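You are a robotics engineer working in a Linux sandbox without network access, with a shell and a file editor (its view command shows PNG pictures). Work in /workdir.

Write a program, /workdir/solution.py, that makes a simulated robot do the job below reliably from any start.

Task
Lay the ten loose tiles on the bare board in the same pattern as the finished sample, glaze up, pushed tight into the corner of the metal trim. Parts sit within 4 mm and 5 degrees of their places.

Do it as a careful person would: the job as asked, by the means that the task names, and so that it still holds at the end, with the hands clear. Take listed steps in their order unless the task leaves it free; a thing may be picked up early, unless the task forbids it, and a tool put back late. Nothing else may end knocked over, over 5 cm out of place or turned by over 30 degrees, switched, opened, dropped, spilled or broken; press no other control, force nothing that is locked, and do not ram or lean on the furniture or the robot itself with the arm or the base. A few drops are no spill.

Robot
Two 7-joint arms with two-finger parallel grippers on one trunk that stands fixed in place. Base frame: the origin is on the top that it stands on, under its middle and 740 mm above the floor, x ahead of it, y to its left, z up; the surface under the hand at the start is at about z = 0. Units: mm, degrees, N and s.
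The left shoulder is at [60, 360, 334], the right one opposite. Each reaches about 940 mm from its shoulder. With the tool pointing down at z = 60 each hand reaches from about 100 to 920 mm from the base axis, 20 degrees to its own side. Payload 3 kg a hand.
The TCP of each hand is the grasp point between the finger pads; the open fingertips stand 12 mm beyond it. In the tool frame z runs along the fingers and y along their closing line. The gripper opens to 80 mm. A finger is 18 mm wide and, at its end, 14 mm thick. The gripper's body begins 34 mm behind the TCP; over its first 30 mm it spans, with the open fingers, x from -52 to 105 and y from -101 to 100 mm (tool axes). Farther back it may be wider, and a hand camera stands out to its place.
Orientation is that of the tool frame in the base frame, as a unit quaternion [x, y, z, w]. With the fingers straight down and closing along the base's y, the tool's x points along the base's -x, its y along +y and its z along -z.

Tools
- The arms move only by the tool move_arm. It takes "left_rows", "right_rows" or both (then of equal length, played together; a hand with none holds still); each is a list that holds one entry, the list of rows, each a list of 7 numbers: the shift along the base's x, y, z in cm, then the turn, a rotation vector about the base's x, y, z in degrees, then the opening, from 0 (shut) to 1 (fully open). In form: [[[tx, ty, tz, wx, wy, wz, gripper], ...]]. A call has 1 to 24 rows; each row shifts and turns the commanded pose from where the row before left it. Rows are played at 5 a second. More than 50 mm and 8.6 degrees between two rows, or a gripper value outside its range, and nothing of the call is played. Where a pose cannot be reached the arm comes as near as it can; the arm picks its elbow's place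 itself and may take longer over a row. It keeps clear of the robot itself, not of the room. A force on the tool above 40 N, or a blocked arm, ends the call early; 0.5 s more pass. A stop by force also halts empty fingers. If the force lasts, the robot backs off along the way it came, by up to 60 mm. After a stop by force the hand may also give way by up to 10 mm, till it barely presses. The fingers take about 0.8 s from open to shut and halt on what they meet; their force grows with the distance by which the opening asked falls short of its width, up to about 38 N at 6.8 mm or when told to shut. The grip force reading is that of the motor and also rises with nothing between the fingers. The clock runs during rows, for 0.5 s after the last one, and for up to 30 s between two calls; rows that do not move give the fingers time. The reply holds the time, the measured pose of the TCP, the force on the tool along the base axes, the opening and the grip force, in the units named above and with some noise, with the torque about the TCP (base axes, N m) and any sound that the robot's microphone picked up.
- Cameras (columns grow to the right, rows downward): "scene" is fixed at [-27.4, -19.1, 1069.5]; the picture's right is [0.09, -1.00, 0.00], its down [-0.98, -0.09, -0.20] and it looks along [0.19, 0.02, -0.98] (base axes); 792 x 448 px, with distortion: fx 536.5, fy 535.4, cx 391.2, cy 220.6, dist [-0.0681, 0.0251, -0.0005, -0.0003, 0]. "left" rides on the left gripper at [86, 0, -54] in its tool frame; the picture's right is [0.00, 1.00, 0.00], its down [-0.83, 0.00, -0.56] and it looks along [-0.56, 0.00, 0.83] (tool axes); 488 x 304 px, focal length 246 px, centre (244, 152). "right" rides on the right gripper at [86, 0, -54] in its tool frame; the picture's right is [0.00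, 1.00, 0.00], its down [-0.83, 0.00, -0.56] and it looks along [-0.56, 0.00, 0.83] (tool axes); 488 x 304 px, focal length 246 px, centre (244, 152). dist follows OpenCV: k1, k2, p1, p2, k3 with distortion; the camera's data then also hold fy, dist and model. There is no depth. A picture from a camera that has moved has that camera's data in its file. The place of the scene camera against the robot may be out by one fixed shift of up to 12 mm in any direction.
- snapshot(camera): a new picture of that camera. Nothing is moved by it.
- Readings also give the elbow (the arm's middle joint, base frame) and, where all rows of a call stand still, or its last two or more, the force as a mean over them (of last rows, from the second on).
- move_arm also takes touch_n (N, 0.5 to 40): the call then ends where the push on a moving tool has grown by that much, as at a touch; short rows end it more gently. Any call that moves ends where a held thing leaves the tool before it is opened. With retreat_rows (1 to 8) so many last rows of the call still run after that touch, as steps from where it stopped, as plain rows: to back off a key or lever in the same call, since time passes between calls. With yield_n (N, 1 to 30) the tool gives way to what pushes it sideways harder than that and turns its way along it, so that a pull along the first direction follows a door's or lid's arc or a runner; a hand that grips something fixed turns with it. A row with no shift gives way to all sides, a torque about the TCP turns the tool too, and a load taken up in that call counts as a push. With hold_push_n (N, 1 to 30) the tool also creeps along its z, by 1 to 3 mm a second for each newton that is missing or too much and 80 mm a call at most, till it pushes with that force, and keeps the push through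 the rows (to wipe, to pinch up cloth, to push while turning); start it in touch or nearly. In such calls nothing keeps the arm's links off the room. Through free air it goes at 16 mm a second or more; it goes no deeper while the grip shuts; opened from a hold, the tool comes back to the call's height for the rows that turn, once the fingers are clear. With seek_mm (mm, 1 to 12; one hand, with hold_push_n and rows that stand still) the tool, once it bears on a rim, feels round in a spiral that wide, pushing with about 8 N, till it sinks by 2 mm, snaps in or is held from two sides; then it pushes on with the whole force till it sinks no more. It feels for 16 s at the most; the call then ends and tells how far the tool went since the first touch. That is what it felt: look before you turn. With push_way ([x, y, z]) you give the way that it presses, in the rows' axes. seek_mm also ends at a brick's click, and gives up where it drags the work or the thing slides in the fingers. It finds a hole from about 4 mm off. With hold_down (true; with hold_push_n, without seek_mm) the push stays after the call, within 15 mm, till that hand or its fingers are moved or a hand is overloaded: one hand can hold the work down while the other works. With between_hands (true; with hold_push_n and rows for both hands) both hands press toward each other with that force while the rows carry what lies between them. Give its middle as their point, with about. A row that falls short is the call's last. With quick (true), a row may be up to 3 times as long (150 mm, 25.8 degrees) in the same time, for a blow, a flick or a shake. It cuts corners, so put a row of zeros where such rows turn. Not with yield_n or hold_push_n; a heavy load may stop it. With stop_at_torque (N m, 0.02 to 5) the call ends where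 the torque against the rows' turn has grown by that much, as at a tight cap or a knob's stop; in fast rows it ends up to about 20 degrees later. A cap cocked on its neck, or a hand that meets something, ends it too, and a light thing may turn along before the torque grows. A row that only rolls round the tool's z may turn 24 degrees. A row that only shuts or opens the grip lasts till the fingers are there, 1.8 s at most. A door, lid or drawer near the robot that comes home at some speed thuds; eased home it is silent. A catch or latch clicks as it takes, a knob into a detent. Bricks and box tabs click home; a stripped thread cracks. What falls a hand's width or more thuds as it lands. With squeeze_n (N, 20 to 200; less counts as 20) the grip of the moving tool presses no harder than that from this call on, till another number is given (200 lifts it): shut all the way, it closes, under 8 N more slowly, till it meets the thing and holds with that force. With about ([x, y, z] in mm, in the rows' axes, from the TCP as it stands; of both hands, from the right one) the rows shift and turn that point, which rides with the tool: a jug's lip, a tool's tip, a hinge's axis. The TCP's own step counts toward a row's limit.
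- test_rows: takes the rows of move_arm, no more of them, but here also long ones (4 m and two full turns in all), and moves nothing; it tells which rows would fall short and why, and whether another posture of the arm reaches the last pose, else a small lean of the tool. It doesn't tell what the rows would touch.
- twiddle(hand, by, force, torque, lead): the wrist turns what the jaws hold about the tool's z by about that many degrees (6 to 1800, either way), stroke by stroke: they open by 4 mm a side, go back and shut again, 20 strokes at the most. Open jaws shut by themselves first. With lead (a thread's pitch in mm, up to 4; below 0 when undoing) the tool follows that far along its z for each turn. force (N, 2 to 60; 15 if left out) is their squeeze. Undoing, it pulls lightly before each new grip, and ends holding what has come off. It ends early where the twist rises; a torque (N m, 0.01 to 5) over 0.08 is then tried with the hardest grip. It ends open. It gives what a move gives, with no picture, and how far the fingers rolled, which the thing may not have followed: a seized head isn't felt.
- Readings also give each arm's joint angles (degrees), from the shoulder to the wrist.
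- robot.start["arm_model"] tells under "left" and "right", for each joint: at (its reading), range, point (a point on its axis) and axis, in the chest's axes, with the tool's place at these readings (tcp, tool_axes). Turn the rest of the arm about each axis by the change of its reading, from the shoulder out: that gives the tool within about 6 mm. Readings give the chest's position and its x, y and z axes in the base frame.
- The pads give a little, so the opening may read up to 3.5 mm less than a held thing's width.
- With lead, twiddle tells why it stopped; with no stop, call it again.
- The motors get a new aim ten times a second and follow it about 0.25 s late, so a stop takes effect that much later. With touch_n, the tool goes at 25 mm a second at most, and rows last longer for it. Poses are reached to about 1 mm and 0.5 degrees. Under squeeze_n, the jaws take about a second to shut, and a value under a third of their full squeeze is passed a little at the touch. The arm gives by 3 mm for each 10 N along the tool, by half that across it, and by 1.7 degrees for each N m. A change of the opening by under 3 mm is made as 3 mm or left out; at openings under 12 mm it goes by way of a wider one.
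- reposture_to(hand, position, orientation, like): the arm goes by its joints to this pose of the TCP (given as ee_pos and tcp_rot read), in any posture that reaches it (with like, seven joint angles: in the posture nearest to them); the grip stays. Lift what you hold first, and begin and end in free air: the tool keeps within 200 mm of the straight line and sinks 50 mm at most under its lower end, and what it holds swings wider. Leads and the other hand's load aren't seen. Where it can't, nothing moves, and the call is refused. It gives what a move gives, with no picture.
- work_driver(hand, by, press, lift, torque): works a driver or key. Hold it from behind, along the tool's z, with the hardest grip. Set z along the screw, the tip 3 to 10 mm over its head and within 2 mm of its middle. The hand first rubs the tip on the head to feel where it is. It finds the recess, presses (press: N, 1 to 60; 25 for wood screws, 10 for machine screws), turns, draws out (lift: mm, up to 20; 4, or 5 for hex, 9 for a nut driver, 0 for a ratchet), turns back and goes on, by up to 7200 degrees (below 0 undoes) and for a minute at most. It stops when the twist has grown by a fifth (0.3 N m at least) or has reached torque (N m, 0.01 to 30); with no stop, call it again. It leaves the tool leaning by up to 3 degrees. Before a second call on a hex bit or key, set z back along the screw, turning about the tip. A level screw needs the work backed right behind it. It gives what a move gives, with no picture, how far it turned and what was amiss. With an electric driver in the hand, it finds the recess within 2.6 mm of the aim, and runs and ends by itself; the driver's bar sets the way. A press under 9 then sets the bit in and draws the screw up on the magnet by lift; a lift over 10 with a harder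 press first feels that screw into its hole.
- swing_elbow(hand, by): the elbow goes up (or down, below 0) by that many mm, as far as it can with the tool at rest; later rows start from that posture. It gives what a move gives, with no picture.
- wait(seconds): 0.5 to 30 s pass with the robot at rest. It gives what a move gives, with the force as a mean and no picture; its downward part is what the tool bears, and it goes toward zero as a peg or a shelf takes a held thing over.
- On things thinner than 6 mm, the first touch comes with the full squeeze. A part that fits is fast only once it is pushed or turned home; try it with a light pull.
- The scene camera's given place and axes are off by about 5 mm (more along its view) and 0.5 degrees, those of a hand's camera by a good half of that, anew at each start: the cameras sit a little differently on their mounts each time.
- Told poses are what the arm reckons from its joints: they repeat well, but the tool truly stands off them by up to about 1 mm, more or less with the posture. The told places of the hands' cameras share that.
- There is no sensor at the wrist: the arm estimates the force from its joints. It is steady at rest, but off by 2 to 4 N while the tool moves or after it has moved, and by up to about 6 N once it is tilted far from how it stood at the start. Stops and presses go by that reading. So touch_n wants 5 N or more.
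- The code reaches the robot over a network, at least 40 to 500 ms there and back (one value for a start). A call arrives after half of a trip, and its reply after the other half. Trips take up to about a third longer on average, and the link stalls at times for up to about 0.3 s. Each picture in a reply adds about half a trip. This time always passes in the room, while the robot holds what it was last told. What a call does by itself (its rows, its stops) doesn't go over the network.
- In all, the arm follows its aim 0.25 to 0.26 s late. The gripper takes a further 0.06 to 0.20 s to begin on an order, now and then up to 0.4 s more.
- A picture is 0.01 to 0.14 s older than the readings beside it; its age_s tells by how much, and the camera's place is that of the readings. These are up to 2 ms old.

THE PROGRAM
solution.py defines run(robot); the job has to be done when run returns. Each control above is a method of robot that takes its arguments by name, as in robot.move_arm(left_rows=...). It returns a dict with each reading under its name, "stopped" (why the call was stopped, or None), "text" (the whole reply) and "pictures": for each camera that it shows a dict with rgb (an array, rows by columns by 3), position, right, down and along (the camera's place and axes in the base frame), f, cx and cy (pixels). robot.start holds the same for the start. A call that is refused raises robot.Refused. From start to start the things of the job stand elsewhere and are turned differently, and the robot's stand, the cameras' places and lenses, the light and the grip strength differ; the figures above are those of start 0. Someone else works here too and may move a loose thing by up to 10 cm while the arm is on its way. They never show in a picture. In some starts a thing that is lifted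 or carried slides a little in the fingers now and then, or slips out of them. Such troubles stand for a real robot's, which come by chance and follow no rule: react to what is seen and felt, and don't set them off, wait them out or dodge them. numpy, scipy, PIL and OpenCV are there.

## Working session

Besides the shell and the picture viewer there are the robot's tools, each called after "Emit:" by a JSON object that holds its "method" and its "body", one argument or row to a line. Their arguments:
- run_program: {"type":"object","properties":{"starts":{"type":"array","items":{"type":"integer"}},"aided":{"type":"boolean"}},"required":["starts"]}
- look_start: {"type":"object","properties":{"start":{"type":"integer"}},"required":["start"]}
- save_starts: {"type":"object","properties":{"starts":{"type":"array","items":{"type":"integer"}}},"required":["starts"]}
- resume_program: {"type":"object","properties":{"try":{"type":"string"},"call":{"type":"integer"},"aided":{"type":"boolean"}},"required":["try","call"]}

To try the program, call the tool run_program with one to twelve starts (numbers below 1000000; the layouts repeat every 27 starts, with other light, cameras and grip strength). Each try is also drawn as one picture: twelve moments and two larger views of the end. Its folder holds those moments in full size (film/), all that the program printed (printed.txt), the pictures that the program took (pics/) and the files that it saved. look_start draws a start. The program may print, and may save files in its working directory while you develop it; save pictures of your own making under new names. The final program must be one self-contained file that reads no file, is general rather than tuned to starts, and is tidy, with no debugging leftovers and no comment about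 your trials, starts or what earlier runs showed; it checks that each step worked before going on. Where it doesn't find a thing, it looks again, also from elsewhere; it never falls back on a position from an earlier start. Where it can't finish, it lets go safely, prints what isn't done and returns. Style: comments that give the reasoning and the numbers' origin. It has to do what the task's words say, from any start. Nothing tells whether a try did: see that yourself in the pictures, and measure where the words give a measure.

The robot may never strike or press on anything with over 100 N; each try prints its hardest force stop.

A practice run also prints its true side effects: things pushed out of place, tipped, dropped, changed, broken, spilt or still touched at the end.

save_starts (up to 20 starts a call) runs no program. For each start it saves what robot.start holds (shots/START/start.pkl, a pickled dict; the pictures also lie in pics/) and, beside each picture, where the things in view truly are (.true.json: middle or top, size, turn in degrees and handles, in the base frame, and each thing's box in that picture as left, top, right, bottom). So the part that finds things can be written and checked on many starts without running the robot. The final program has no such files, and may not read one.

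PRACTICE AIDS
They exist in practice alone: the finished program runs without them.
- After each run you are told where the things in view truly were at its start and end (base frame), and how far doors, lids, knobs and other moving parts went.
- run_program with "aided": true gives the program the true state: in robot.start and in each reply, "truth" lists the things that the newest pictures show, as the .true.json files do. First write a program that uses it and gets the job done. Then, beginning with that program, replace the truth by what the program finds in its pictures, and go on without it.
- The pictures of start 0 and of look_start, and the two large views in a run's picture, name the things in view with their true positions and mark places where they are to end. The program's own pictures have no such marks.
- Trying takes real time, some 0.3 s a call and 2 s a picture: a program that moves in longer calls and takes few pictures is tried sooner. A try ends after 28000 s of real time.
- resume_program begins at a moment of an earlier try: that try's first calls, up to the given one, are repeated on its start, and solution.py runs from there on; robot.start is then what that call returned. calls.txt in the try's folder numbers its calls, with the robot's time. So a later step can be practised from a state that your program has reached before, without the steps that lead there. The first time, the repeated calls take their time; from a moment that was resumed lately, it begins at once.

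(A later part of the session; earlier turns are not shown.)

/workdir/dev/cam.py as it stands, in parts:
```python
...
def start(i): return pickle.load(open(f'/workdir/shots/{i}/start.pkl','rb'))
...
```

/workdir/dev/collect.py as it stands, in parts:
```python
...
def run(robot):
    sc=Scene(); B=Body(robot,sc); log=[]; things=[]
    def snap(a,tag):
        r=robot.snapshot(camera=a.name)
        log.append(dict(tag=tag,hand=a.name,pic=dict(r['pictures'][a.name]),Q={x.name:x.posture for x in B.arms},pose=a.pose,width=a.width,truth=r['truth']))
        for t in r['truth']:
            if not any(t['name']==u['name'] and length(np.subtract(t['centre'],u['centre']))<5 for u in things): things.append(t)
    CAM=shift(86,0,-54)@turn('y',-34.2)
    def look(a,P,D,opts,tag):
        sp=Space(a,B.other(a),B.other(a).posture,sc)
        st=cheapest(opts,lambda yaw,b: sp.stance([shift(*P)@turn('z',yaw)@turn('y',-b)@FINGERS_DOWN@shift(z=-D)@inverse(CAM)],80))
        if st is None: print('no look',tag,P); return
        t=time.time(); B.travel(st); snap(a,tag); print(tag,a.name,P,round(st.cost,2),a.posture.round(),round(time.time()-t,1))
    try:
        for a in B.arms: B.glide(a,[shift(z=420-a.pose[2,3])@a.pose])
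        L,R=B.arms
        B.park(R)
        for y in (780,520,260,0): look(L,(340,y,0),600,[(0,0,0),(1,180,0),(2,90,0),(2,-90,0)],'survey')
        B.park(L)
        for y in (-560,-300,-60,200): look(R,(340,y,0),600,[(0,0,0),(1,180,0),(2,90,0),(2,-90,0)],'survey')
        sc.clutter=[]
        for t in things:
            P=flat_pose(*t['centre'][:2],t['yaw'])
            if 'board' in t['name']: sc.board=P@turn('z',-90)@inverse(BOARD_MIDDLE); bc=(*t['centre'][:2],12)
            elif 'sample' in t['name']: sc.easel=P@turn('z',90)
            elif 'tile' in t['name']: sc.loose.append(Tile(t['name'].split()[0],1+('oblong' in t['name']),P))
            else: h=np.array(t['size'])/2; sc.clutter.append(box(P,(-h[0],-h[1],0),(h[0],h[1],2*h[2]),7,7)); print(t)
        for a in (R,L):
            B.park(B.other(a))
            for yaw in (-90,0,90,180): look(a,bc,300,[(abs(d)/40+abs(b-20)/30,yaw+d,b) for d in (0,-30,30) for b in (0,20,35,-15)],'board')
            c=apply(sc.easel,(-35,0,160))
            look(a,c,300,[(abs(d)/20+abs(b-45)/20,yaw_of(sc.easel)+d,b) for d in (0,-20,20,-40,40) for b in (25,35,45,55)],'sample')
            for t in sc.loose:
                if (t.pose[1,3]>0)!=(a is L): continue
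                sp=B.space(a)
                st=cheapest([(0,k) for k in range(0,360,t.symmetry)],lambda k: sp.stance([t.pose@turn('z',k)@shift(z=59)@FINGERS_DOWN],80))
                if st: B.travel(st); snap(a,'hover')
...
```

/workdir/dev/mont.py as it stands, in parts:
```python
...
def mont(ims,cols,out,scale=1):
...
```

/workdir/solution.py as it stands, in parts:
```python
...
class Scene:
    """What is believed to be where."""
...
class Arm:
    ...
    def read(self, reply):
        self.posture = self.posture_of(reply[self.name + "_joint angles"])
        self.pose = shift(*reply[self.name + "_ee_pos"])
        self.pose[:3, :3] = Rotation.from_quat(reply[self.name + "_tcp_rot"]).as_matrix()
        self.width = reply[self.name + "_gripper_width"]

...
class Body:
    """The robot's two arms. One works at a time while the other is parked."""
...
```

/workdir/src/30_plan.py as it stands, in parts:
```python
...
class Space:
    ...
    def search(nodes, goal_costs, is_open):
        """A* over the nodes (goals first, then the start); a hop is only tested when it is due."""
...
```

View /workdir/tmp/a.png

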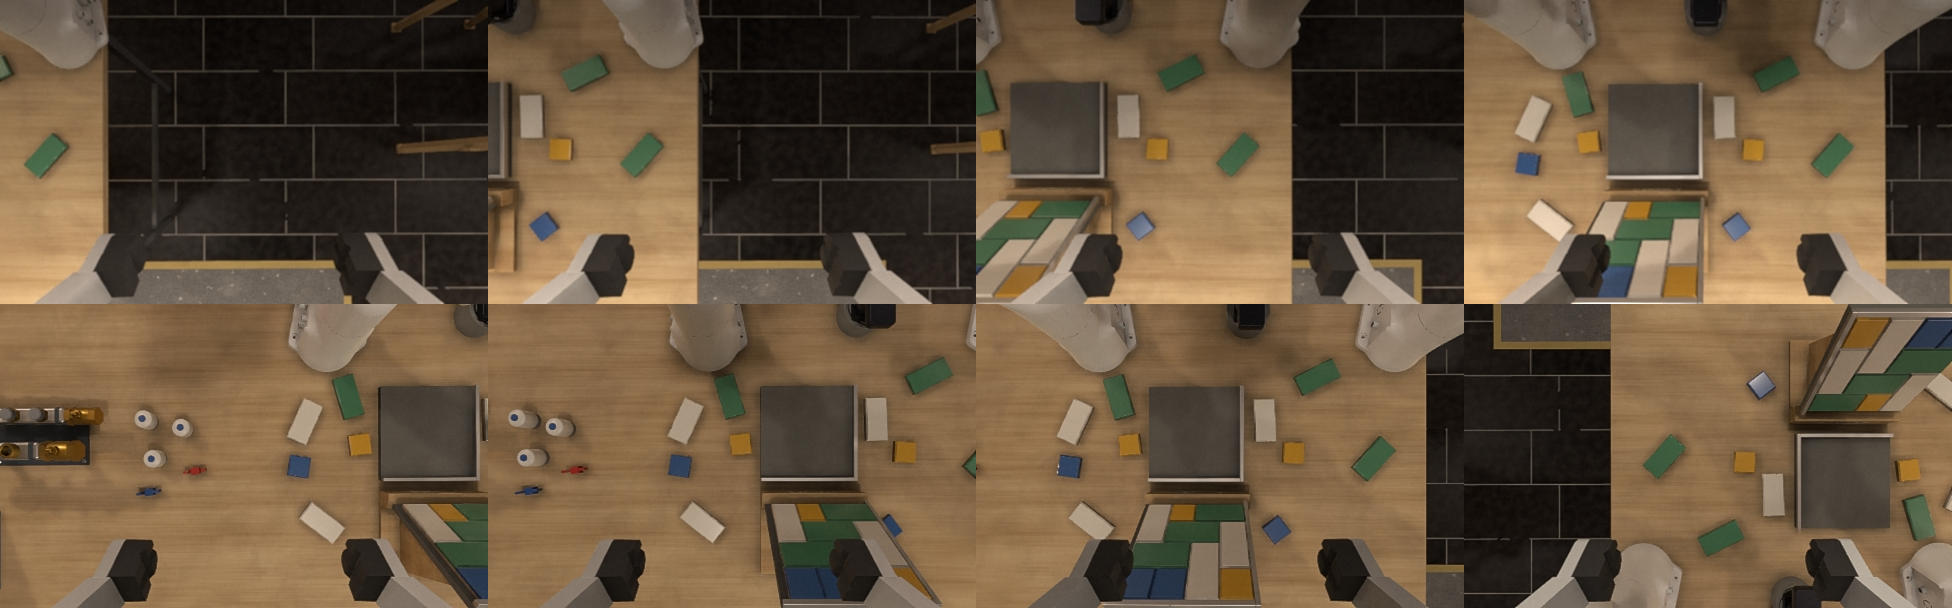

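View /workdir/tmp/b.png

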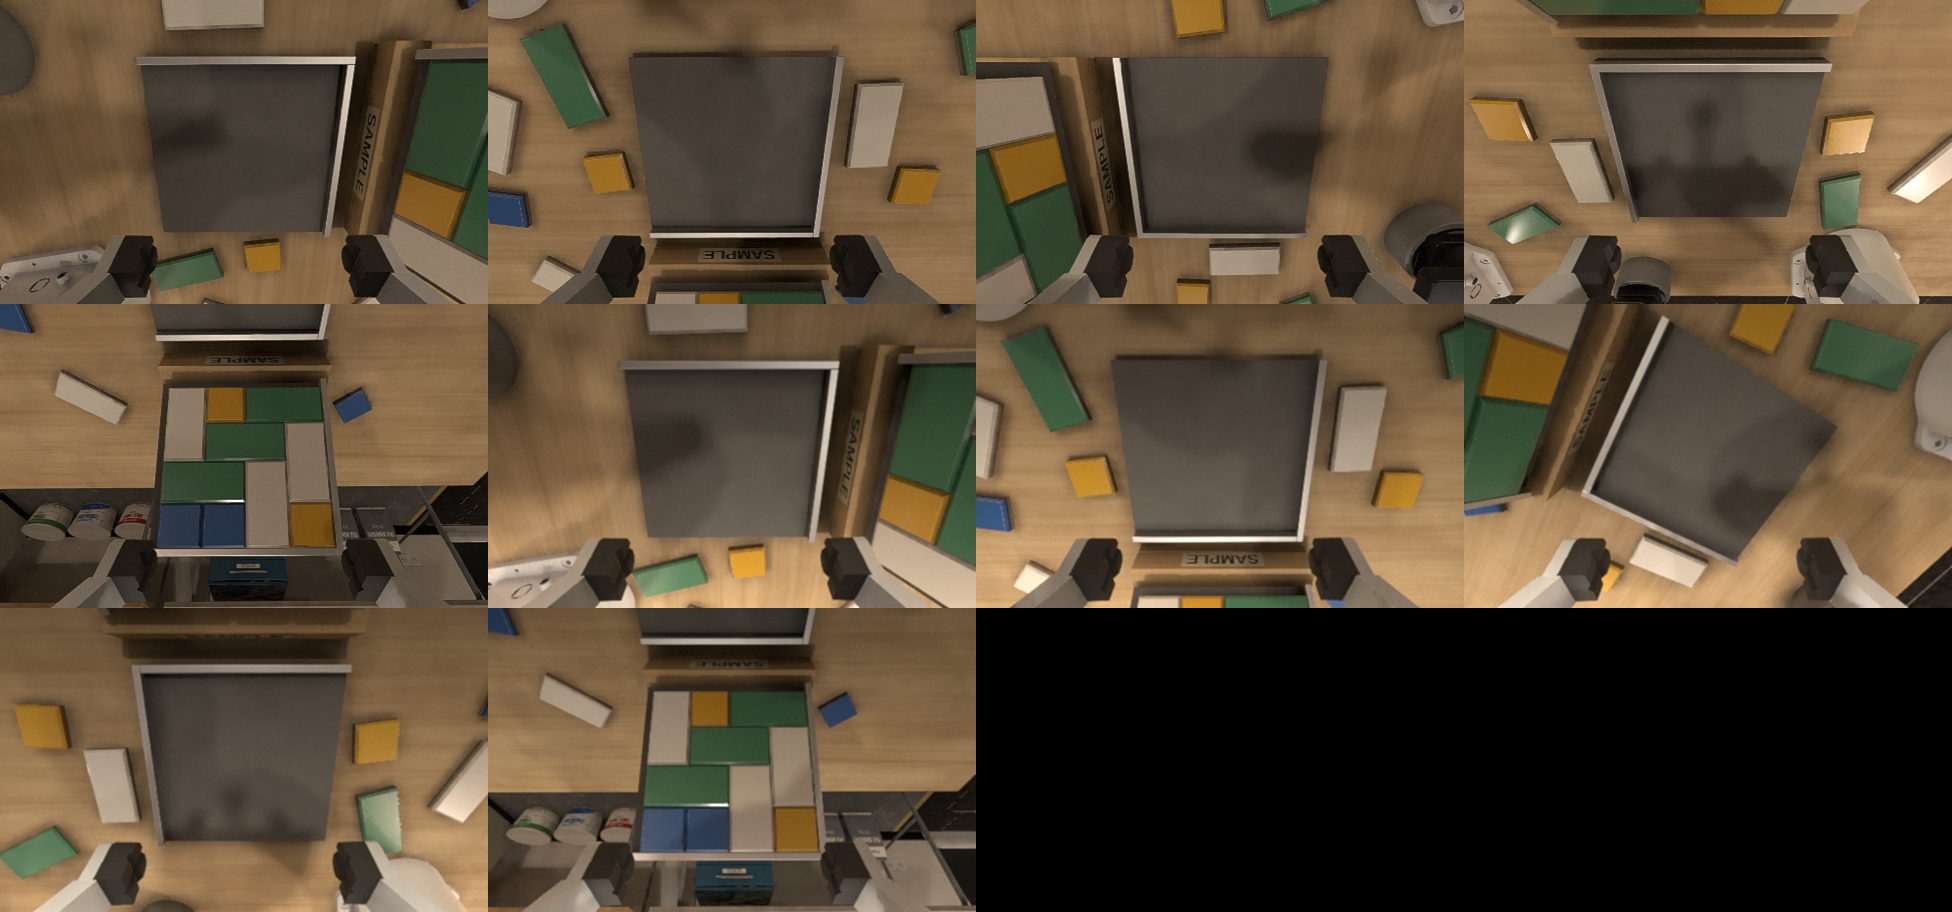

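View /workdir/tmp/c.png

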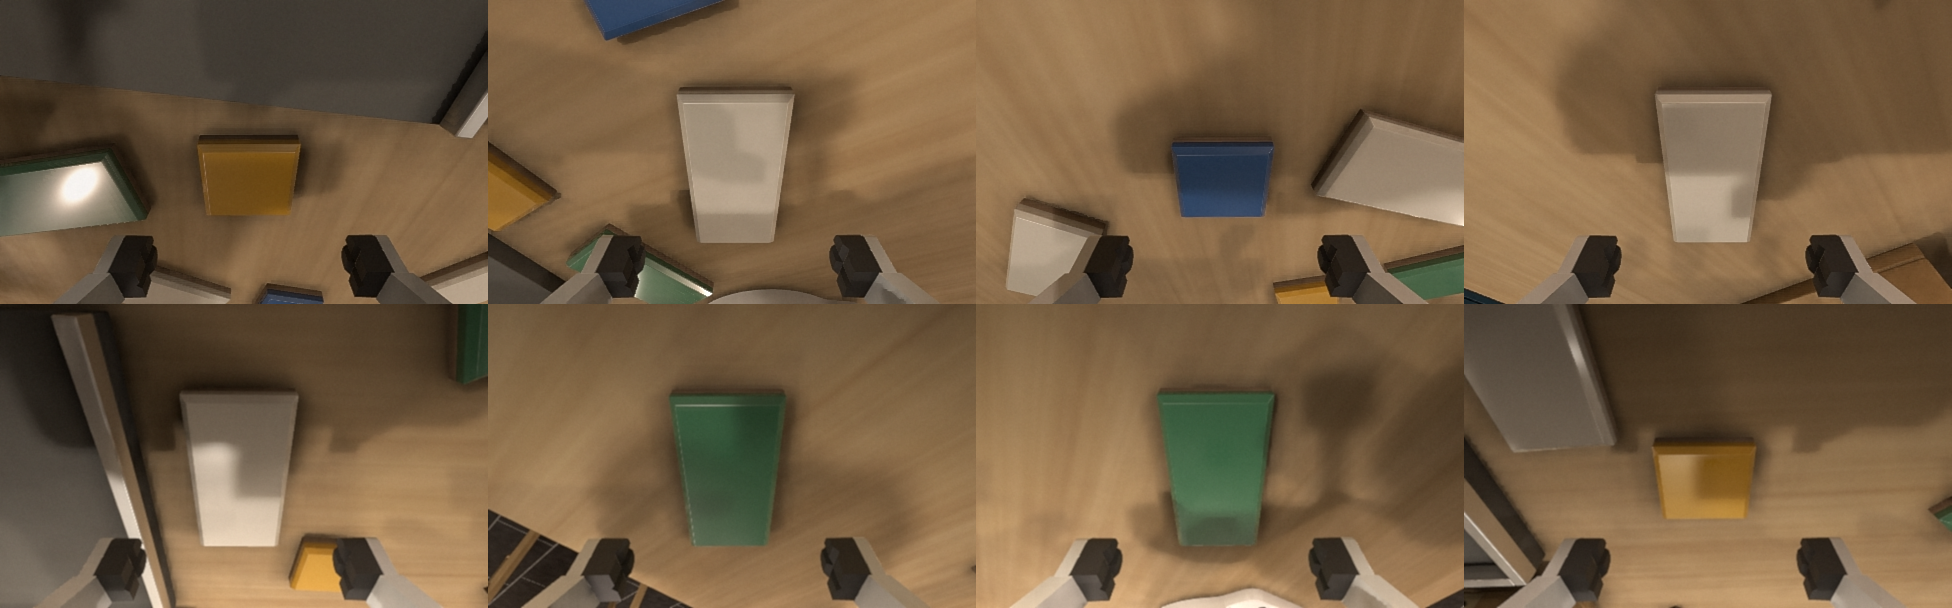

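```bash
cd /workdir && python3 - <<'E'
s=open('dev/collect.py').read()
s=s.replace("sc=Scene(); B=Body(robot,sc); log=[]; things=[]","sc=Scene(); B=Body(robot,sc); log=[]; things=list(robot.start['truth']); out=open('log.txt','w')\n    def print(*a): out.write(' '.join(map(str,a))+'\\n'); out.flush()")
s=s.replace("        for a in (R,L):\n","        if sc.easel is None or sc.board is None: return\n        for a in (R,L):\n")
s=s.replace("[(0,0,0),(1,180,0),(2,90,0),(2,-90,0)]","[(0,0,0),(1,30,0),(1,-30,0),(2,180,0),(3,90,0),(3,-90,0)]")
open('dev/collect.py','w').write(s)
E
cat src/00*.py src/10*.py src/20*.py src/30*.py src/50*.py dev/collect.py > solution.py; python3 -c "
import pickle
d=pickle.load(open('runs/011_start0/data.pkl','rb'))
for t in d['things']: print({k:v for k,v in t.items() if k!='box'})
print(d['start']['truth'][:2])
print([ (l['pic']['f'],l['pic']['cx'],l['pic']['cy']) for l in d['log'][:8:4]])
"
```

```text
{'name': 'bare backer board', 'centre': [283.0, -122.0, 12.0], 'size': [226.0, 226.0, 24.0], 'yaw': -90.0, 'tilt': 0, 'foot_top_z': [0.0, 24.0]}
{'name': 'yellow square tile', 'centre': [309.0, -283.0, 6.0], 'size': [51.0, 51.0, 12.0], 'yaw': 7.0, 'tilt': 0, 'foot_top_z': [0.0, 12.0]}
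{'name': 'white oblong tile', 'centre': [250.0, 44.0, 6.0], 'size': [103.0, 51.0, 12.0], 'yaw': -178.0, 'tilt': 0, 'foot_top_z': [0.0, 12.0]}
{'name': 'white oblong tile', 'centre': [253.0, -416.0, 6.0], 'size': [103.0, 51.0, 12.0], 'yaw': -25.0, 'tilt': 0, 'foot_top_z': [0.0, 12.0]}
{'name': 'blue square tile', 'centre': [515.0, 73.0, 6.0], 'size': [51.0, 51.0, 12.0], 'yaw': 127.0, 'tilt': 0, 'foot_top_z': [0.0, 12.0]}
{'name': 'blue square tile', 'centre': [361.0, -430.0, 6.0], 'size': [51.0, 51.0, 12.0], 'yaw': -9.0, 'tilt': 0, 'foot_top_z': [0.0, 12.0]}
{'name': 'green oblong tile', 'centre': [343.0, 307.0, 6.0], 'size': [103.0, 51.0, 12.0], 'yaw': -42.0, 'tilt': 0, 'foot_top_z': [0.0, 12.0]}
{'name': 'green oblong tile', 'centre': [193.0, -310.0, 6.0], 'size': [103.0, 51.0, 12.0], 'yaw': 16.0, 'tilt': 0, 'foot_top_z': [0.0, 12.0]}
{'name': 'green oblong tile', 'centre': [145.0, 171.0, 6.0], 'size': [103.0, 51.0, 12.0], 'yaw': -64.0, 'tilt': 0, 'foot_top_z': [0.0, 12.0]}
{'name': 'yellow square tile', 'centre': [329.0, 113.0, 6.0], 'size': [51.0, 51.0, 12.0], 'yaw': 87.0, 'tilt': 0, 'foot_top_z': [0.0, 12.0]}
{'name': 'white oblong tile', 'centre': [498.0, -375.0, 6.0], 'size': [103.0, 51.0, 12.0], 'yaw': -128.0, 'tilt': 0, 'foot_top_z': [0.0, 12.0]}
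{'name': 'tile sample', 'centre': [522.0, -115.0, 127.0], 'size': [240.0, 200.0, 254.0], 'yaw': -90.0, 'tilt': 0, 'foot_top_z': [0.0, 254.0]}
{'name': 'red wing handle', 'centre': [370.0, -680.0, 13.0], 'size': [56.0, 17.0, 26.0], 'yaw': -82.0, 'tilt': 0, 'foot_top_z': [0.0, 26.0]}
[{'name': 'bare backer board', 'centre': [283.0, -122.0, 12.0], 'size': [226.0, 226.0, 24.0], 'yaw': -90.0, 'tilt': 0, 'foot_top_z': [0.0, 24.0]}, {'name': 'yellow square tile', 'centre': [309.0, -283.0, 6.0], 'size': [51.0, 51.0, 12.0], 'yaw': 7.0, 'tilt': 0, 'foot_top_z': [0.0, 12.0]}]
[(245.5, 244.0, 152.0), (245.5, 244.0, 152.0)]
```

Emit:
{"method": "run_program", "body": {
  "starts": [109,110,111,112,113,114,115,116,117,118,119,121],
  "aided": true
}}

```text
start 109: the program ran to its end; ended at 127 s after 70 calls; force stops 0; side effects: none; picture: runs/012_start109/film.png
truly, at the start (base frame, mm): bare backer board middle [250.0, 291.0, 12.0], turned 177.0 degrees; yellow square tile middle [420.0, 189.0, 6.0], turned 40.0 degrees; white oblong tile middle [294.0, 491.0, 6.0], turned -18.0 degrees; white oblong tile middle [104.0, -36.0, 6.0], turned -71.0 degrees; blue square tile middle [427.0, 286.0, 6.0], turned -28.0 degrees; blue square tile middle [328.0, 26.0, 6.0], turned 98.0 degrees; green oblong tile middle [492.0, 606.0, 6.0], turned -10.0 degrees; green oblong tile middle [98.0, 98.0, 6.0], turned 5.0 degrees; yellow square tile middle [439.0, 450.0, 6.0], turned -124.0 degrees; white oblong tile middle [472.0, -39.0, 6.0], turned -149.0 degrees; tile sample middle [578.0, 248.0, 127.0], turned -89.0 degrees
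truly, at the end (base frame, mm): bare backer board middle [250.0, 291.0, 12.0], turned 177.0 degrees; yellow square tile middle [420.0, 189.0, 6.0], turned 40.0 degrees; white oblong tile middle [294.0, 491.0, 6.0], turned -18.0 degrees; white oblong tile middle [104.0, -36.0, 6.0], turned -71.0 degrees; blue square tile middle [427.0, 286.0, 6.0], turned -28.0 degrees; blue square tile middle [328.0, 26.0, 6.0], turned 98.0 degrees; green oblong tile middle [492.0, 606.0, 6.0], turned -10.0 degrees; green oblong tile middle [98.0, 98.0, 6.0], turned 5.0 degrees; green oblong tile middle [86.0, 573.0, 6.0], turned -165.0 degrees; yellow square tile middle [439.0, 450.0, 6.0], turned -124.0 degrees; white oblong tile middle [472.0, -39.0, 6.0], turned -149.0 degrees

start 110: the program ran to its end; ended at 133 s after 66 calls; force stops 0; side effects: none; picture: runs/012_start110/film.png
truly, at the start (base frame, mm): bare backer board middle [229.0, -48.0, 12.0], turned 165.0 degrees; yellow square tile middle [440.0, -410.0, 6.0], turned 142.0 degrees; white oblong tile middle [324.0, 172.0, 6.0], turned 170.0 degrees; white oblong tile middle [464.0, -268.0, 6.0], turned 91.0 degrees; blue square tile middle [474.0, 335.0, 6.0], turned 96.0 degrees; blue square tile middle [342.0, -253.0, 6.0], turned -81.0 degrees; green oblong tile middle [371.0, 381.0, 6.0], turned -108.0 degrees; green oblong tile middle [167.0, -270.0, 6.0], turned 79.0 degrees; green oblong tile middle [202.0, 238.0, 6.0], turned 2.0 degrees; yellow square tile middle [496.0, 172.0, 6.0], turned 173.0 degrees; white oblong tile middle [310.0, -423.0, 6.0], turned -126.0 degrees; tile sample middle [527.0, -17.0, 127.0], turned -90.0 degrees
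truly, at the end (base frame, mm): bare backer board middle [229.0, -48.0, 12.0], turned 165.0 degrees; yellow square tile middle [440.0, -410.0, 6.0], turned 142.0 degrees; white oblong tile middle [324.0, 172.0, 6.0], turned 170.0 degrees; white oblong tile middle [464.0, -268.0, 6.0], turned 91.0 degrees; blue square tile middle [342.0, -253.0, 6.0], turned -81.0 degrees; green oblong tile middle [371.0, 381.0, 6.0], turned -108.0 degrees; green oblong tile middle [167.0, -270.0, 6.0], turned 79.0 degrees; green oblong tile middle [202.0, 238.0, 6.0], turned 2.0 degrees; yellow square tile middle [496.0, 172.0, 6.0], turned 173.0 degrees; white oblong tile middle [310.0, -423.0, 6.0], turned -126.0 degrees; tile sample middle [527.0, -17.0, 127.0], turned -90.0 degrees

start 111: the program ran to its end; ended at 121 s after 67 calls; force stops 0; side effects: none; picture: runs/012_start111/film.png
truly, at the start (base frame, mm): bare backer board middle [287.0, -133.0, 12.0], turned -99.0 degrees; yellow square tile middle [418.0, -335.0, 6.0], turned 85.0 degrees; white oblong tile middle [359.0, 189.0, 6.0], turned 56.0 degrees; white oblong tile middle [311.0, -428.0, 6.0], turned 8.0 degrees; blue square tile middle [343.0, 52.0, 6.0], turned 41.0 degrees; blue square tile middle [498.0, -473.0, 6.0], turned 41.0 degrees; green oblong tile middle [236.0, 326.0, 6.0], turned 153.0 degrees; green oblong tile middle [205.0, -332.0, 6.0], turned -152.0 degrees; green oblong tile middle [213.0, 173.0, 6.0], turned -24.0 degrees; yellow square tile middle [472.0, 186.0, 6.0], turned 57.0 degrees; white oblong tile middle [246.0, -564.0, 6.0], turned -32.0 degrees; tile sample middle [581.0, -38.0, 127.0], turned -101.0 degrees
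truly, at the end (base frame, mm): bare backer board middle [287.0, -133.0, 12.0], turned -99.0 degrees; white oblong tile middle [359.0, 189.0, 6.0], turned 56.0 degrees; blue square tile middle [343.0, 52.0, 6.0], turned 41.0 degrees; green oblong tile middle [236.0, 326.0, 6.0], turned 153.0 degrees; green oblong tile middle [205.0, -332.0, 6.0], turned -152.0 degrees; green oblong tile middle [213.0, 173.0, 6.0], turned -24.0 degrees; yellow square tile middle [472.0, 186.0, 6.0], turned 57.0 degrees; tile sample middle [581.0, -38.0, 127.0], turned -101.0 degrees

start 112: the program ran to its end; ended at 120 s after 65 calls; force stops 0; side effects: none; picture: runs/012_start112/film.png
truly, at the start (base frame, mm): bare backer board middle [335.0, -154.0, 12.0], turned -180.0 degrees; yellow square tile middle [512.0, -342.0, 6.0], turned -24.0 degrees; white oblong tile middle [314.0, 293.0, 6.0], turned -131.0 degrees; white oblong tile middle [229.0, -422.0, 6.0], turned -5.0 degrees; blue square tile middle [169.0, 28.0, 6.0], turned 94.0 degrees; blue square tile middle [417.0, -400.0, 6.0], turned 146.0 degrees; green oblong tile middle [197.0, 280.0, 6.0], turned -108.0 degrees; green oblong tile middle [305.0, -321.0, 6.0], turned -4.0 degrees; green oblong tile middle [474.0, 77.0, 6.0], turned 36.0 degrees; yellow square tile middle [274.0, 95.0, 6.0], turned -15.0 degrees; white oblong tile middle [313.0, -513.0, 6.0], turned 26.0 degrees; tile sample middle [617.0, -114.0, 127.0], turned -91.0 degrees
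truly, at the end (base frame, mm): bare backer board middle [335.0, -154.0, 12.0], turned -180.0 degrees; yellow square tile middle [512.0, -342.0, 6.0], turned -24.0 degrees; white oblong tile middle [314.0, 293.0, 6.0], turned -131.0 degrees; white oblong tile middle [229.0, -422.0, 6.0], turned -5.0 degrees; blue square tile middle [169.0, 28.0, 6.0], turned 94.0 degrees; blue square tile middle [453.0, -476.0, 6.0], turned 143.0 degrees; green oblong tile middle [197.0, 280.0, 6.0], turned -108.0 degrees; green oblong tile middle [305.0, -321.0, 6.0], turned -4.0 degrees; green oblong tile middle [474.0, 77.0, 6.0], turned 36.0 degrees; yellow square tile middle [274.0, 95.0, 6.0], turned -15.0 degrees; white oblong tile middle [313.0, -513.0, 6.0], turned 26.0 degrees; tile sample middle [617.0, -114.0, 127.0], turned -91.0 degrees

start 113: the program ran to its end; ended at 145 s after 79 calls; force stops 0; side effects: none; picture: runs/012_start113/film.png
truly, at the start (base frame, mm): bare backer board middle [283.0, 378.0, 12.0], turned -90.0 degrees; yellow square tile middle [115.0, 229.0, 6.0], turned 67.0 degrees; white oblong tile middle [315.0, 561.0, 6.0], turned 105.0 degrees; white oblong tile middle [495.0, 159.0, 6.0], turned -160.0 degrees; blue square tile middle [203.0, 623.0, 6.0], turned 13.0 degrees; blue square tile middle [463.0, 49.0, 6.0], turned 113.0 degrees; green oblong tile middle [409.0, 794.0, 6.0], turned 174.0 degrees; green oblong tile middle [137.0, 53.0, 6.0], turned -132.0 degrees; green oblong tile middle [371.0, 667.0, 6.0], turned 172.0 degrees; yellow square tile middle [496.0, 630.0, 6.0], turned 71.0 degrees; white oblong tile middle [327.0, 168.0, 6.0], turned 32.0 degrees; tile sample middle [555.0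, 383.0, 127.0], turned -96.0 degrees; red wing handle middle [370.0, -180.0, 13.0], turned -82.0 degrees; valve actuator middle [270.0, -205.0, 28.0], turned -90.0 degrees; valve actuator middle [340.0, -270.0, 28.0], turned -90.0 degrees; blue wing handle middle [420.0, -290.0, 13.0], turned -82.0 degrees
truly, at the end (base frame, mm): bare backer board middle [283.0, 378.0, 12.0], turned -90.0 degrees; yellow square tile middle [115.0, 229.0, 6.0], turned 67.0 degrees; white oblong tile middle [315.0, 561.0, 6.0], turned 105.0 degrees; white oblong tile middle [495.0, 159.0, 6.0], turned -160.0 degrees; blue square tile middle [203.0, 623.0, 6.0], turned 13.0 degrees; blue square tile middle [463.0, 49.0, 6.0], turned 113.0 degrees; green oblong tile middle [409.0, 794.0, 6.0], turned 174.0 degrees; green oblong tile middle [137.0, 53.0, 6.0], turned -132.0 degrees; green oblong tile middle [371.0, 667.0, 6.0], turned 172.0 degrees; yellow square tile middle [496.0, 630.0, 6.0], turned 71.0 degrees; white oblong tile middle [327.0, 168.0, 6.0], turned 32.0 degrees; tile sample middle [555.0, 383.0, 127.0], turned -96.0 degrees; red wing handle middle [370.0, -180.0, 13.0], turned -82.0 degrees; valve actuator middle [270.0, -205.0, 28.0], turned -90.0 degrees; valve actuator middle [340.0, -270.0, 28.0], turned -90.0 degrees

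start 114: the program ran to its end; ended at 128 s after 65 calls; force stops 0; side effects: none; picture: runs/012_start114/film.png
truly, at the start (base frame, mm): bare backer board middle [205.0, -23.0, 12.0], turned 179.0 degrees; yellow square tile middle [397.0, -353.0, 6.0], turned 157.0 degrees; white oblong tile middle [333.0, 395.0, 6.0], turned -165.0 degrees; white oblong tile middle [295.0, -342.0, 6.0], turned 1.0 degrees; blue square tile middle [393.0, 57.0, 6.0], turned 15.0 degrees; blue square tile middle [383.0, -242.0, 6.0], turned -98.0 degrees; green oblong tile middle [477.0, 244.0, 6.0], turned -91.0 degrees; green oblong tile middle [252.0, -221.0, 6.0], turned -161.0 degrees; green oblong tile middle [150.0, 233.0, 6.0], turned 134.0 degrees; yellow square tile middle [304.0, 231.0, 6.0], turned -36.0 degrees; white oblong tile middle [341.0, -467.0, 6.0], turned 57.0 degrees; tile sample middle [609.0, -62.0, 127.0], turned -87.0 degrees
truly, at the end (base frame, mm): bare backer board middle [205.0, -23.0, 12.0], turned 179.0 degrees; yellow square tile middle [397.0, -353.0, 6.0], turned 157.0 degrees; white oblong tile middle [333.0, 395.0, 6.0], turned -165.0 degrees; white oblong tile middle [295.0, -342.0, 6.0], turned 1.0 degrees; blue square tile middle [393.0, 57.0, 6.0], turned 15.0 degrees; blue square tile middle [383.0, -242.0, 6.0], turned -98.0 degrees; green oblong tile middle [477.0, 244.0, 6.0], turned -91.0 degrees; green oblong tile middle [252.0, -221.0, 6.0], turned -161.0 degrees; green oblong tile middle [150.0, 233.0, 6.0], turned 134.0 degrees; yellow square tile middle [304.0, 231.0, 6.0], turned -36.0 degrees; white oblong tile middle [341.0, -467.0, 6.0], turned 57.0 degrees; tile sample middle [609.0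, -62.0, 127.0], turned -87.0 degrees

start 115: the program ran to its end; ended at 145 s after 65 calls; force stops 0; side effects: none; picture: runs/012_start115/film.png
truly, at the start (base frame, mm): bare backer board middle [329.0, -12.0, 12.0], turned 0.0 degrees; yellow square tile middle [421.0, -227.0, 6.0], turned 87.0 degrees; white oblong tile middle [357.0, 226.0, 6.0], turned -89.0 degrees; white oblong tile middle [297.0, -216.0, 6.0], turned -34.0 degrees; blue square tile middle [211.0, 279.0, 6.0], turned 101.0 degrees; blue square tile middle [347.0, -332.0, 6.0], turned 28.0 degrees; green oblong tile middle [348.0, 381.0, 6.0], turned -122.0 degrees; green oblong tile middle [82.0, -118.0, 6.0], turned 30.0 degrees; green oblong tile middle [93.0, 133.0, 6.0], turned 67.0 degrees; yellow square tile middle [480.0, 199.0, 6.0], turned 78.0 degrees; white oblong tile middle [229.0, -456.0, 6.0], turned 55.0 degrees; tile sample middle [608.0, -93.0, 127.0], turned -98.0 degrees
truly, at the end (base frame, mm): bare backer board middle [329.0, -12.0, 12.0], turned 0.0 degrees; yellow square tile middle [421.0, -227.0, 6.0], turned 87.0 degrees; white oblong tile middle [357.0, 226.0, 6.0], turned -89.0 degrees; white oblong tile middle [297.0, -216.0, 6.0], turned -34.0 degrees; blue square tile middle [211.0, 279.0, 6.0], turned 101.0 degrees; blue square tile middle [347.0, -332.0, 6.0], turned 28.0 degrees; green oblong tile middle [348.0, 381.0, 6.0], turned -122.0 degrees; green oblong tile middle [82.0, -118.0, 6.0], turned 30.0 degrees; green oblong tile middle [93.0, 133.0, 6.0], turned 67.0 degrees; yellow square tile middle [480.0, 199.0, 6.0], turned 78.0 degrees; white oblong tile middle [229.0, -456.0, 6.0], turned 55.0 degrees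; tile sample middle [608.0, -93.0, 127.0], turned -98.0 degrees

start 116: the program ran to its end; ended at 144 s after 64 calls; force stops 0; side effects: none; picture: runs/012_start116/film.png
truly, at the start (base frame, mm): bare backer board middle [236.0, -29.0, 12.0], turned -85.0 degrees; yellow square tile middle [287.0, -237.0, 6.0], turned -21.0 degrees; white oblong tile middle [126.0, 222.0, 6.0], turned 50.0 degrees; white oblong tile middle [141.0, -232.0, 6.0], turned -166.0 degrees; blue square tile middle [299.0, 169.0, 6.0], turned 27.0 degrees; blue square tile middle [453.0, -345.0, 6.0], turned 139.0 degrees; green oblong tile middle [290.0, 442.0, 6.0], turned -137.0 degrees; green oblong tile middle [469.0, -245.0, 6.0], turned 174.0 degrees; green oblong tile middle [476.0, 247.0, 6.0], turned 51.0 degrees; yellow square tile middle [224.0, 267.0, 6.0], turned -97.0 degrees; white oblong tile middle [286.0, -455.0, 6.0], turned -30.0 degrees; tile sample middle [516.0, -12.0, 127.0], turned -91.0 degrees
truly, at the end (base frame, mm): bare backer board middle [236.0, -29.0, 12.0], turned -85.0 degrees; yellow square tile middle [287.0, -237.0, 6.0], turned -21.0 degrees; white oblong tile middle [126.0, 222.0, 6.0], turned 50.0 degrees; white oblong tile middle [141.0, -232.0, 6.0], turned -166.0 degrees; blue square tile middle [299.0, 169.0, 6.0], turned 27.0 degrees; blue square tile middle [453.0, -345.0, 6.0], turned 139.0 degrees; green oblong tile middle [290.0, 442.0, 6.0], turned -137.0 degrees; green oblong tile middle [469.0, -245.0, 6.0], turned 174.0 degrees; yellow square tile middle [224.0, 267.0, 6.0], turned -97.0 degrees; white oblong tile middle [286.0, -455.0, 6.0], turned -30.0 degrees; tile sample middle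 [516.0, -12.0, 127.0], turned -91.0 degrees

start 117: the program ran to its end; ended at 126 s after 66 calls; force stops 0; side effects: none; picture: runs/012_start117/film.png
truly, at the start (base frame, mm): bare backer board middle [318.0, -71.0, 12.0], turned -176.0 degrees; yellow square tile middle [473.0, -328.0, 6.0], turned -30.0 degrees; white oblong tile middle [295.0, 111.0, 6.0], turned -170.0 degrees; white oblong tile middle [170.0, -456.0, 6.0], turned -107.0 degrees; blue square tile middle [450.0, 115.0, 6.0], turned 75.0 degrees; blue square tile middle [392.0, -267.0, 6.0], turned -170.0 degrees; green oblong tile middle [369.0, 301.0, 6.0], turned 157.0 degrees; green oblong tile middle [256.0, -294.0, 6.0], turned -165.0 degrees; green oblong tile middle [206.0, 244.0, 6.0], turned -24.0 degrees; yellow square tile middle [357.0, 188.0, 6.0], turned 1.0 degrees; white oblong tile middle [396.0, -506.0, 6.0], turned -116.0 degrees; tile sample middle [574.0, -96.0, 127.0], turned -87.0 degrees
truly, at the end (base frame, mm): bare backer board middle [318.0, -71.0, 12.0], turned -176.0 degrees; yellow square tile middle [473.0, -328.0, 6.0], turned -30.0 degrees; white oblong tile middle [295.0, 111.0, 6.0], turned -170.0 degrees; white oblong tile middle [170.0, -456.0, 6.0], turned -107.0 degrees; blue square tile middle [450.0, 115.0, 6.0], turned 75.0 degrees; blue square tile middle [392.0, -267.0, 6.0], turned -170.0 degrees; green oblong tile middle [369.0, 301.0, 6.0], turned 157.0 degrees; green oblong tile middle [256.0, -294.0, 6.0], turned -165.0 degrees; green oblong tile middle [206.0, 244.0, 6.0], turned -24.0 degrees; yellow square tile middle [357.0, 188.0, 6.0], turned 1.0 degrees; white oblong tile middle [396.0,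 -506.0, 6.0], turned -116.0 degrees; tile sample middle [574.0, -96.0, 127.0], turned -87.0 degrees

start 118: the program ran to its end; ended at 142 s after 72 calls; force stops 0; side effects: none; picture: runs/012_start118/film.png
truly, at the start (base frame, mm): bare backer board middle [294.0, 377.0, 12.0], turned -86.0 degrees; yellow square tile middle [323.0, -57.0, 6.0], turned -127.0 degrees; white oblong tile middle [300.0, 751.0, 6.0], turned 77.0 degrees; white oblong tile middle [231.0, 88.0, 6.0], turned -52.0 degrees; blue square tile middle [306.0, 560.0, 6.0], turned 23.0 degrees; green oblong tile middle [145.0, 744.0, 6.0], turned -128.0 degrees; green oblong tile middle [257.0, 204.0, 6.0], turned 2.0 degrees; green oblong tile middle [169.0, 592.0, 6.0], turned 12.0 degrees; yellow square tile middle [475.0, 669.0, 6.0], turned -24.0 degrees; white oblong tile middle [449.0, 175.0, 6.0], turned 42.0 degrees; tile sample middle [562.0, 430.0, 127.0], turned -100.0 degrees
truly, at the end (base frame, mm): bare backer board middle [294.0, 377.0, 12.0], turned -86.0 degrees; yellow square tile middle [323.0, -57.0, 6.0], turned -127.0 degrees; white oblong tile middle [300.0, 751.0, 6.0], turned 77.0 degrees; white oblong tile middle [231.0, 88.0, 6.0], turned -52.0 degrees; blue square tile middle [306.0, 560.0, 6.0], turned 23.0 degrees; blue square tile middle [100.0, 200.0, 6.0], turned 116.0 degrees; green oblong tile middle [145.0, 744.0, 6.0], turned -128.0 degrees; green oblong tile middle [257.0, 204.0, 6.0], turned 2.0 degrees; green oblong tile middle [169.0, 592.0, 6.0], turned 12.0 degrees; yellow square tile middle [475.0, 669.0, 6.0], turned -24.0 degrees; white oblong tile middle [449.0, 175.0, 6.0], turned 42.0 degrees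; valve actuator middle [270.0, -205.0, 28.0], turned -90.0 degrees

start 119: the program ran to its end; ended at 151 s after 67 calls; force stops 0; side effects: none; picture: runs/012_start119/film.png
truly, at the start (base frame, mm): bare backer board middle [246.0, -24.0, 12.0], turned -91.0 degrees; yellow square tile middle [472.0, -428.0, 6.0], turned -165.0 degrees; white oblong tile middle [262.0, 183.0, 6.0], turned -17.0 degrees; white oblong tile middle [287.0, -286.0, 6.0], turned -2.0 degrees; blue square tile middle [462.0, 195.0, 6.0], turned 100.0 degrees; blue square tile middle [436.0, -248.0, 6.0], turned -36.0 degrees; green oblong tile middle [283.0, 432.0, 6.0], turned 48.0 degrees; green oblong tile middle [301.0, -188.0, 6.0], turned -1.0 degrees; green oblong tile middle [374.0, 268.0, 6.0], turned -87.0 degrees; yellow square tile middle [475.0, 346.0, 6.0], turned 5.0 degrees; white oblong tile middle [411.0, -132.0, 6.0], turned -93.0 degrees; tile sample middle [610.0, 6.0, 127.0], turned -82.0 degrees
truly, at the end (base frame, mm): bare backer board middle [246.0, -24.0, 12.0], turned -91.0 degrees; yellow square tile middle [518.0, -485.0, 6.0], turned -161.0 degrees; white oblong tile middle [262.0, 183.0, 6.0], turned -17.0 degrees; white oblong tile middle [287.0, -286.0, 6.0], turned -2.0 degrees; blue square tile middle [462.0, 195.0, 6.0], turned 100.0 degrees; blue square tile middle [436.0, -248.0, 6.0], turned -36.0 degrees; green oblong tile middle [283.0, 432.0, 6.0], turned 48.0 degrees; green oblong tile middle [301.0, -188.0, 6.0], turned -1.0 degrees; green oblong tile middle [374.0, 268.0, 6.0], turned -87.0 degrees; yellow square tile middle [475.0, 346.0, 6.0], turned 5.0 degrees; white oblong tile middle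 [411.0, -132.0, 6.0], turned -93.0 degrees; tile sample middle [610.0, 6.0, 127.0], turned -82.0 degrees

start 121: the program ran to its end; ended at 35 s after 22 calls; force stops 0; side effects: none; picture: runs/012_start121/film.png
truly, at the start (base frame, mm): bare backer board middle [247.0, 372.0, 12.0], turned -93.0 degrees; yellow square tile middle [432.0, 292.0, 6.0], turned -95.0 degrees; white oblong tile middle [87.0, 784.0, 6.0], turned 166.0 degrees; white oblong tile middle [176.0, -26.0, 6.0], turned 63.0 degrees; blue square tile middle [431.0, 481.0, 6.0], turned 138.0 degrees; blue square tile middle [536.0, 258.0, 6.0], turned 105.0 degrees; green oblong tile middle [246.0, 802.0, 6.0], turned 79.0 degrees; green oblong tile middle [287.0, 186.0, 6.0], turned -179.0 degrees; green oblong tile middle [317.0, 591.0, 6.0], turned 17.0 degrees; yellow square tile middle [191.0, 543.0, 6.0], turned -119.0 degrees; white oblong tile middle [588.0, 139.0, 6.0], turned 109.0 degrees
truly, at the end (base frame, mm): bare backer board middle [247.0, 372.0, 12.0], turned -93.0 degrees; yellow square tile middle [432.0, 292.0, 6.0], turned -95.0 degrees; white oblong tile middle [87.0, 784.0, 6.0], turned 166.0 degrees; white oblong tile middle [176.0, -26.0, 6.0], turned 63.0 degrees; blue square tile middle [431.0, 481.0, 6.0], turned 138.0 degrees; blue square tile middle [536.0, 258.0, 6.0], turned 105.0 degrees; green oblong tile middle [246.0, 802.0, 6.0], turned 79.0 degrees; green oblong tile middle [287.0, 186.0, 6.0], turned -179.0 degrees; green oblong tile middle [317.0, 591.0, 6.0], turned 17.0 degrees; yellow square tile middle [191.0, 543.0, 6.0], turned -119.0 degrees; white oblong tile middle [588.0, 139.0, 6.0], turned 109.0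 degrees
```

```bash
cd /workdir && cat > dev/data.py <<'E'
import pickle,glob,re,sys
sys.path.insert(0,'/workdir/dev')
def runs(pat='01[12]'):
    return {int(re.search(r'start(\d+)',f).group(1)):f for f in sorted(glob.glob(f'/workdir/runs/{pat}_start*/data.pkl'))}
def load(n,pat='01[1-9]'): return pickle.load(open(runs(pat)[n],'rb'))
def source(parts='[0-6]'):
    import types
    src=''.join(open(f).read() for f in sorted(glob.glob(f'/workdir/src/{parts}*.py')))
    open('/workdir/tmp/sol.py','w').write(src)
    sys.path.insert(0,'/workdir/tmp'); sys.dont_write_bytecode=True
    import sol
    return sol
E
python3 -c "
import sys; sys.path.insert(0,'dev')
from data import *; from mont import mont
ims=[]
for n in runs():
    d=load(n); s=[l for l in d['log'] if l['tag']=='survey']
    ims.append(s[2 if n%2 else 6]['pic']['rgb'][:,:,::-1])
mont(ims,4,'tmp/a.png')
"; grep -h "no " runs/012*/log.txt | grep -v hover; grep -c "no hover" runs/012*/log.txt
```

```text
runs/012_start109/log.txt:2
runs/012_start110/log.txt:1
runs/012_start111/log.txt:1
runs/012_start112/log.txt:2
runs/012_start113/log.txt:1
runs/012_start114/log.txt:1
runs/012_start115/log.txt:2
runs/012_start116/log.txt:2
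runs/012_start117/log.txt:1
runs/012_start118/log.txt:0
runs/012_start119/log.txt:0
runs/012_start121/log.txt:0
```

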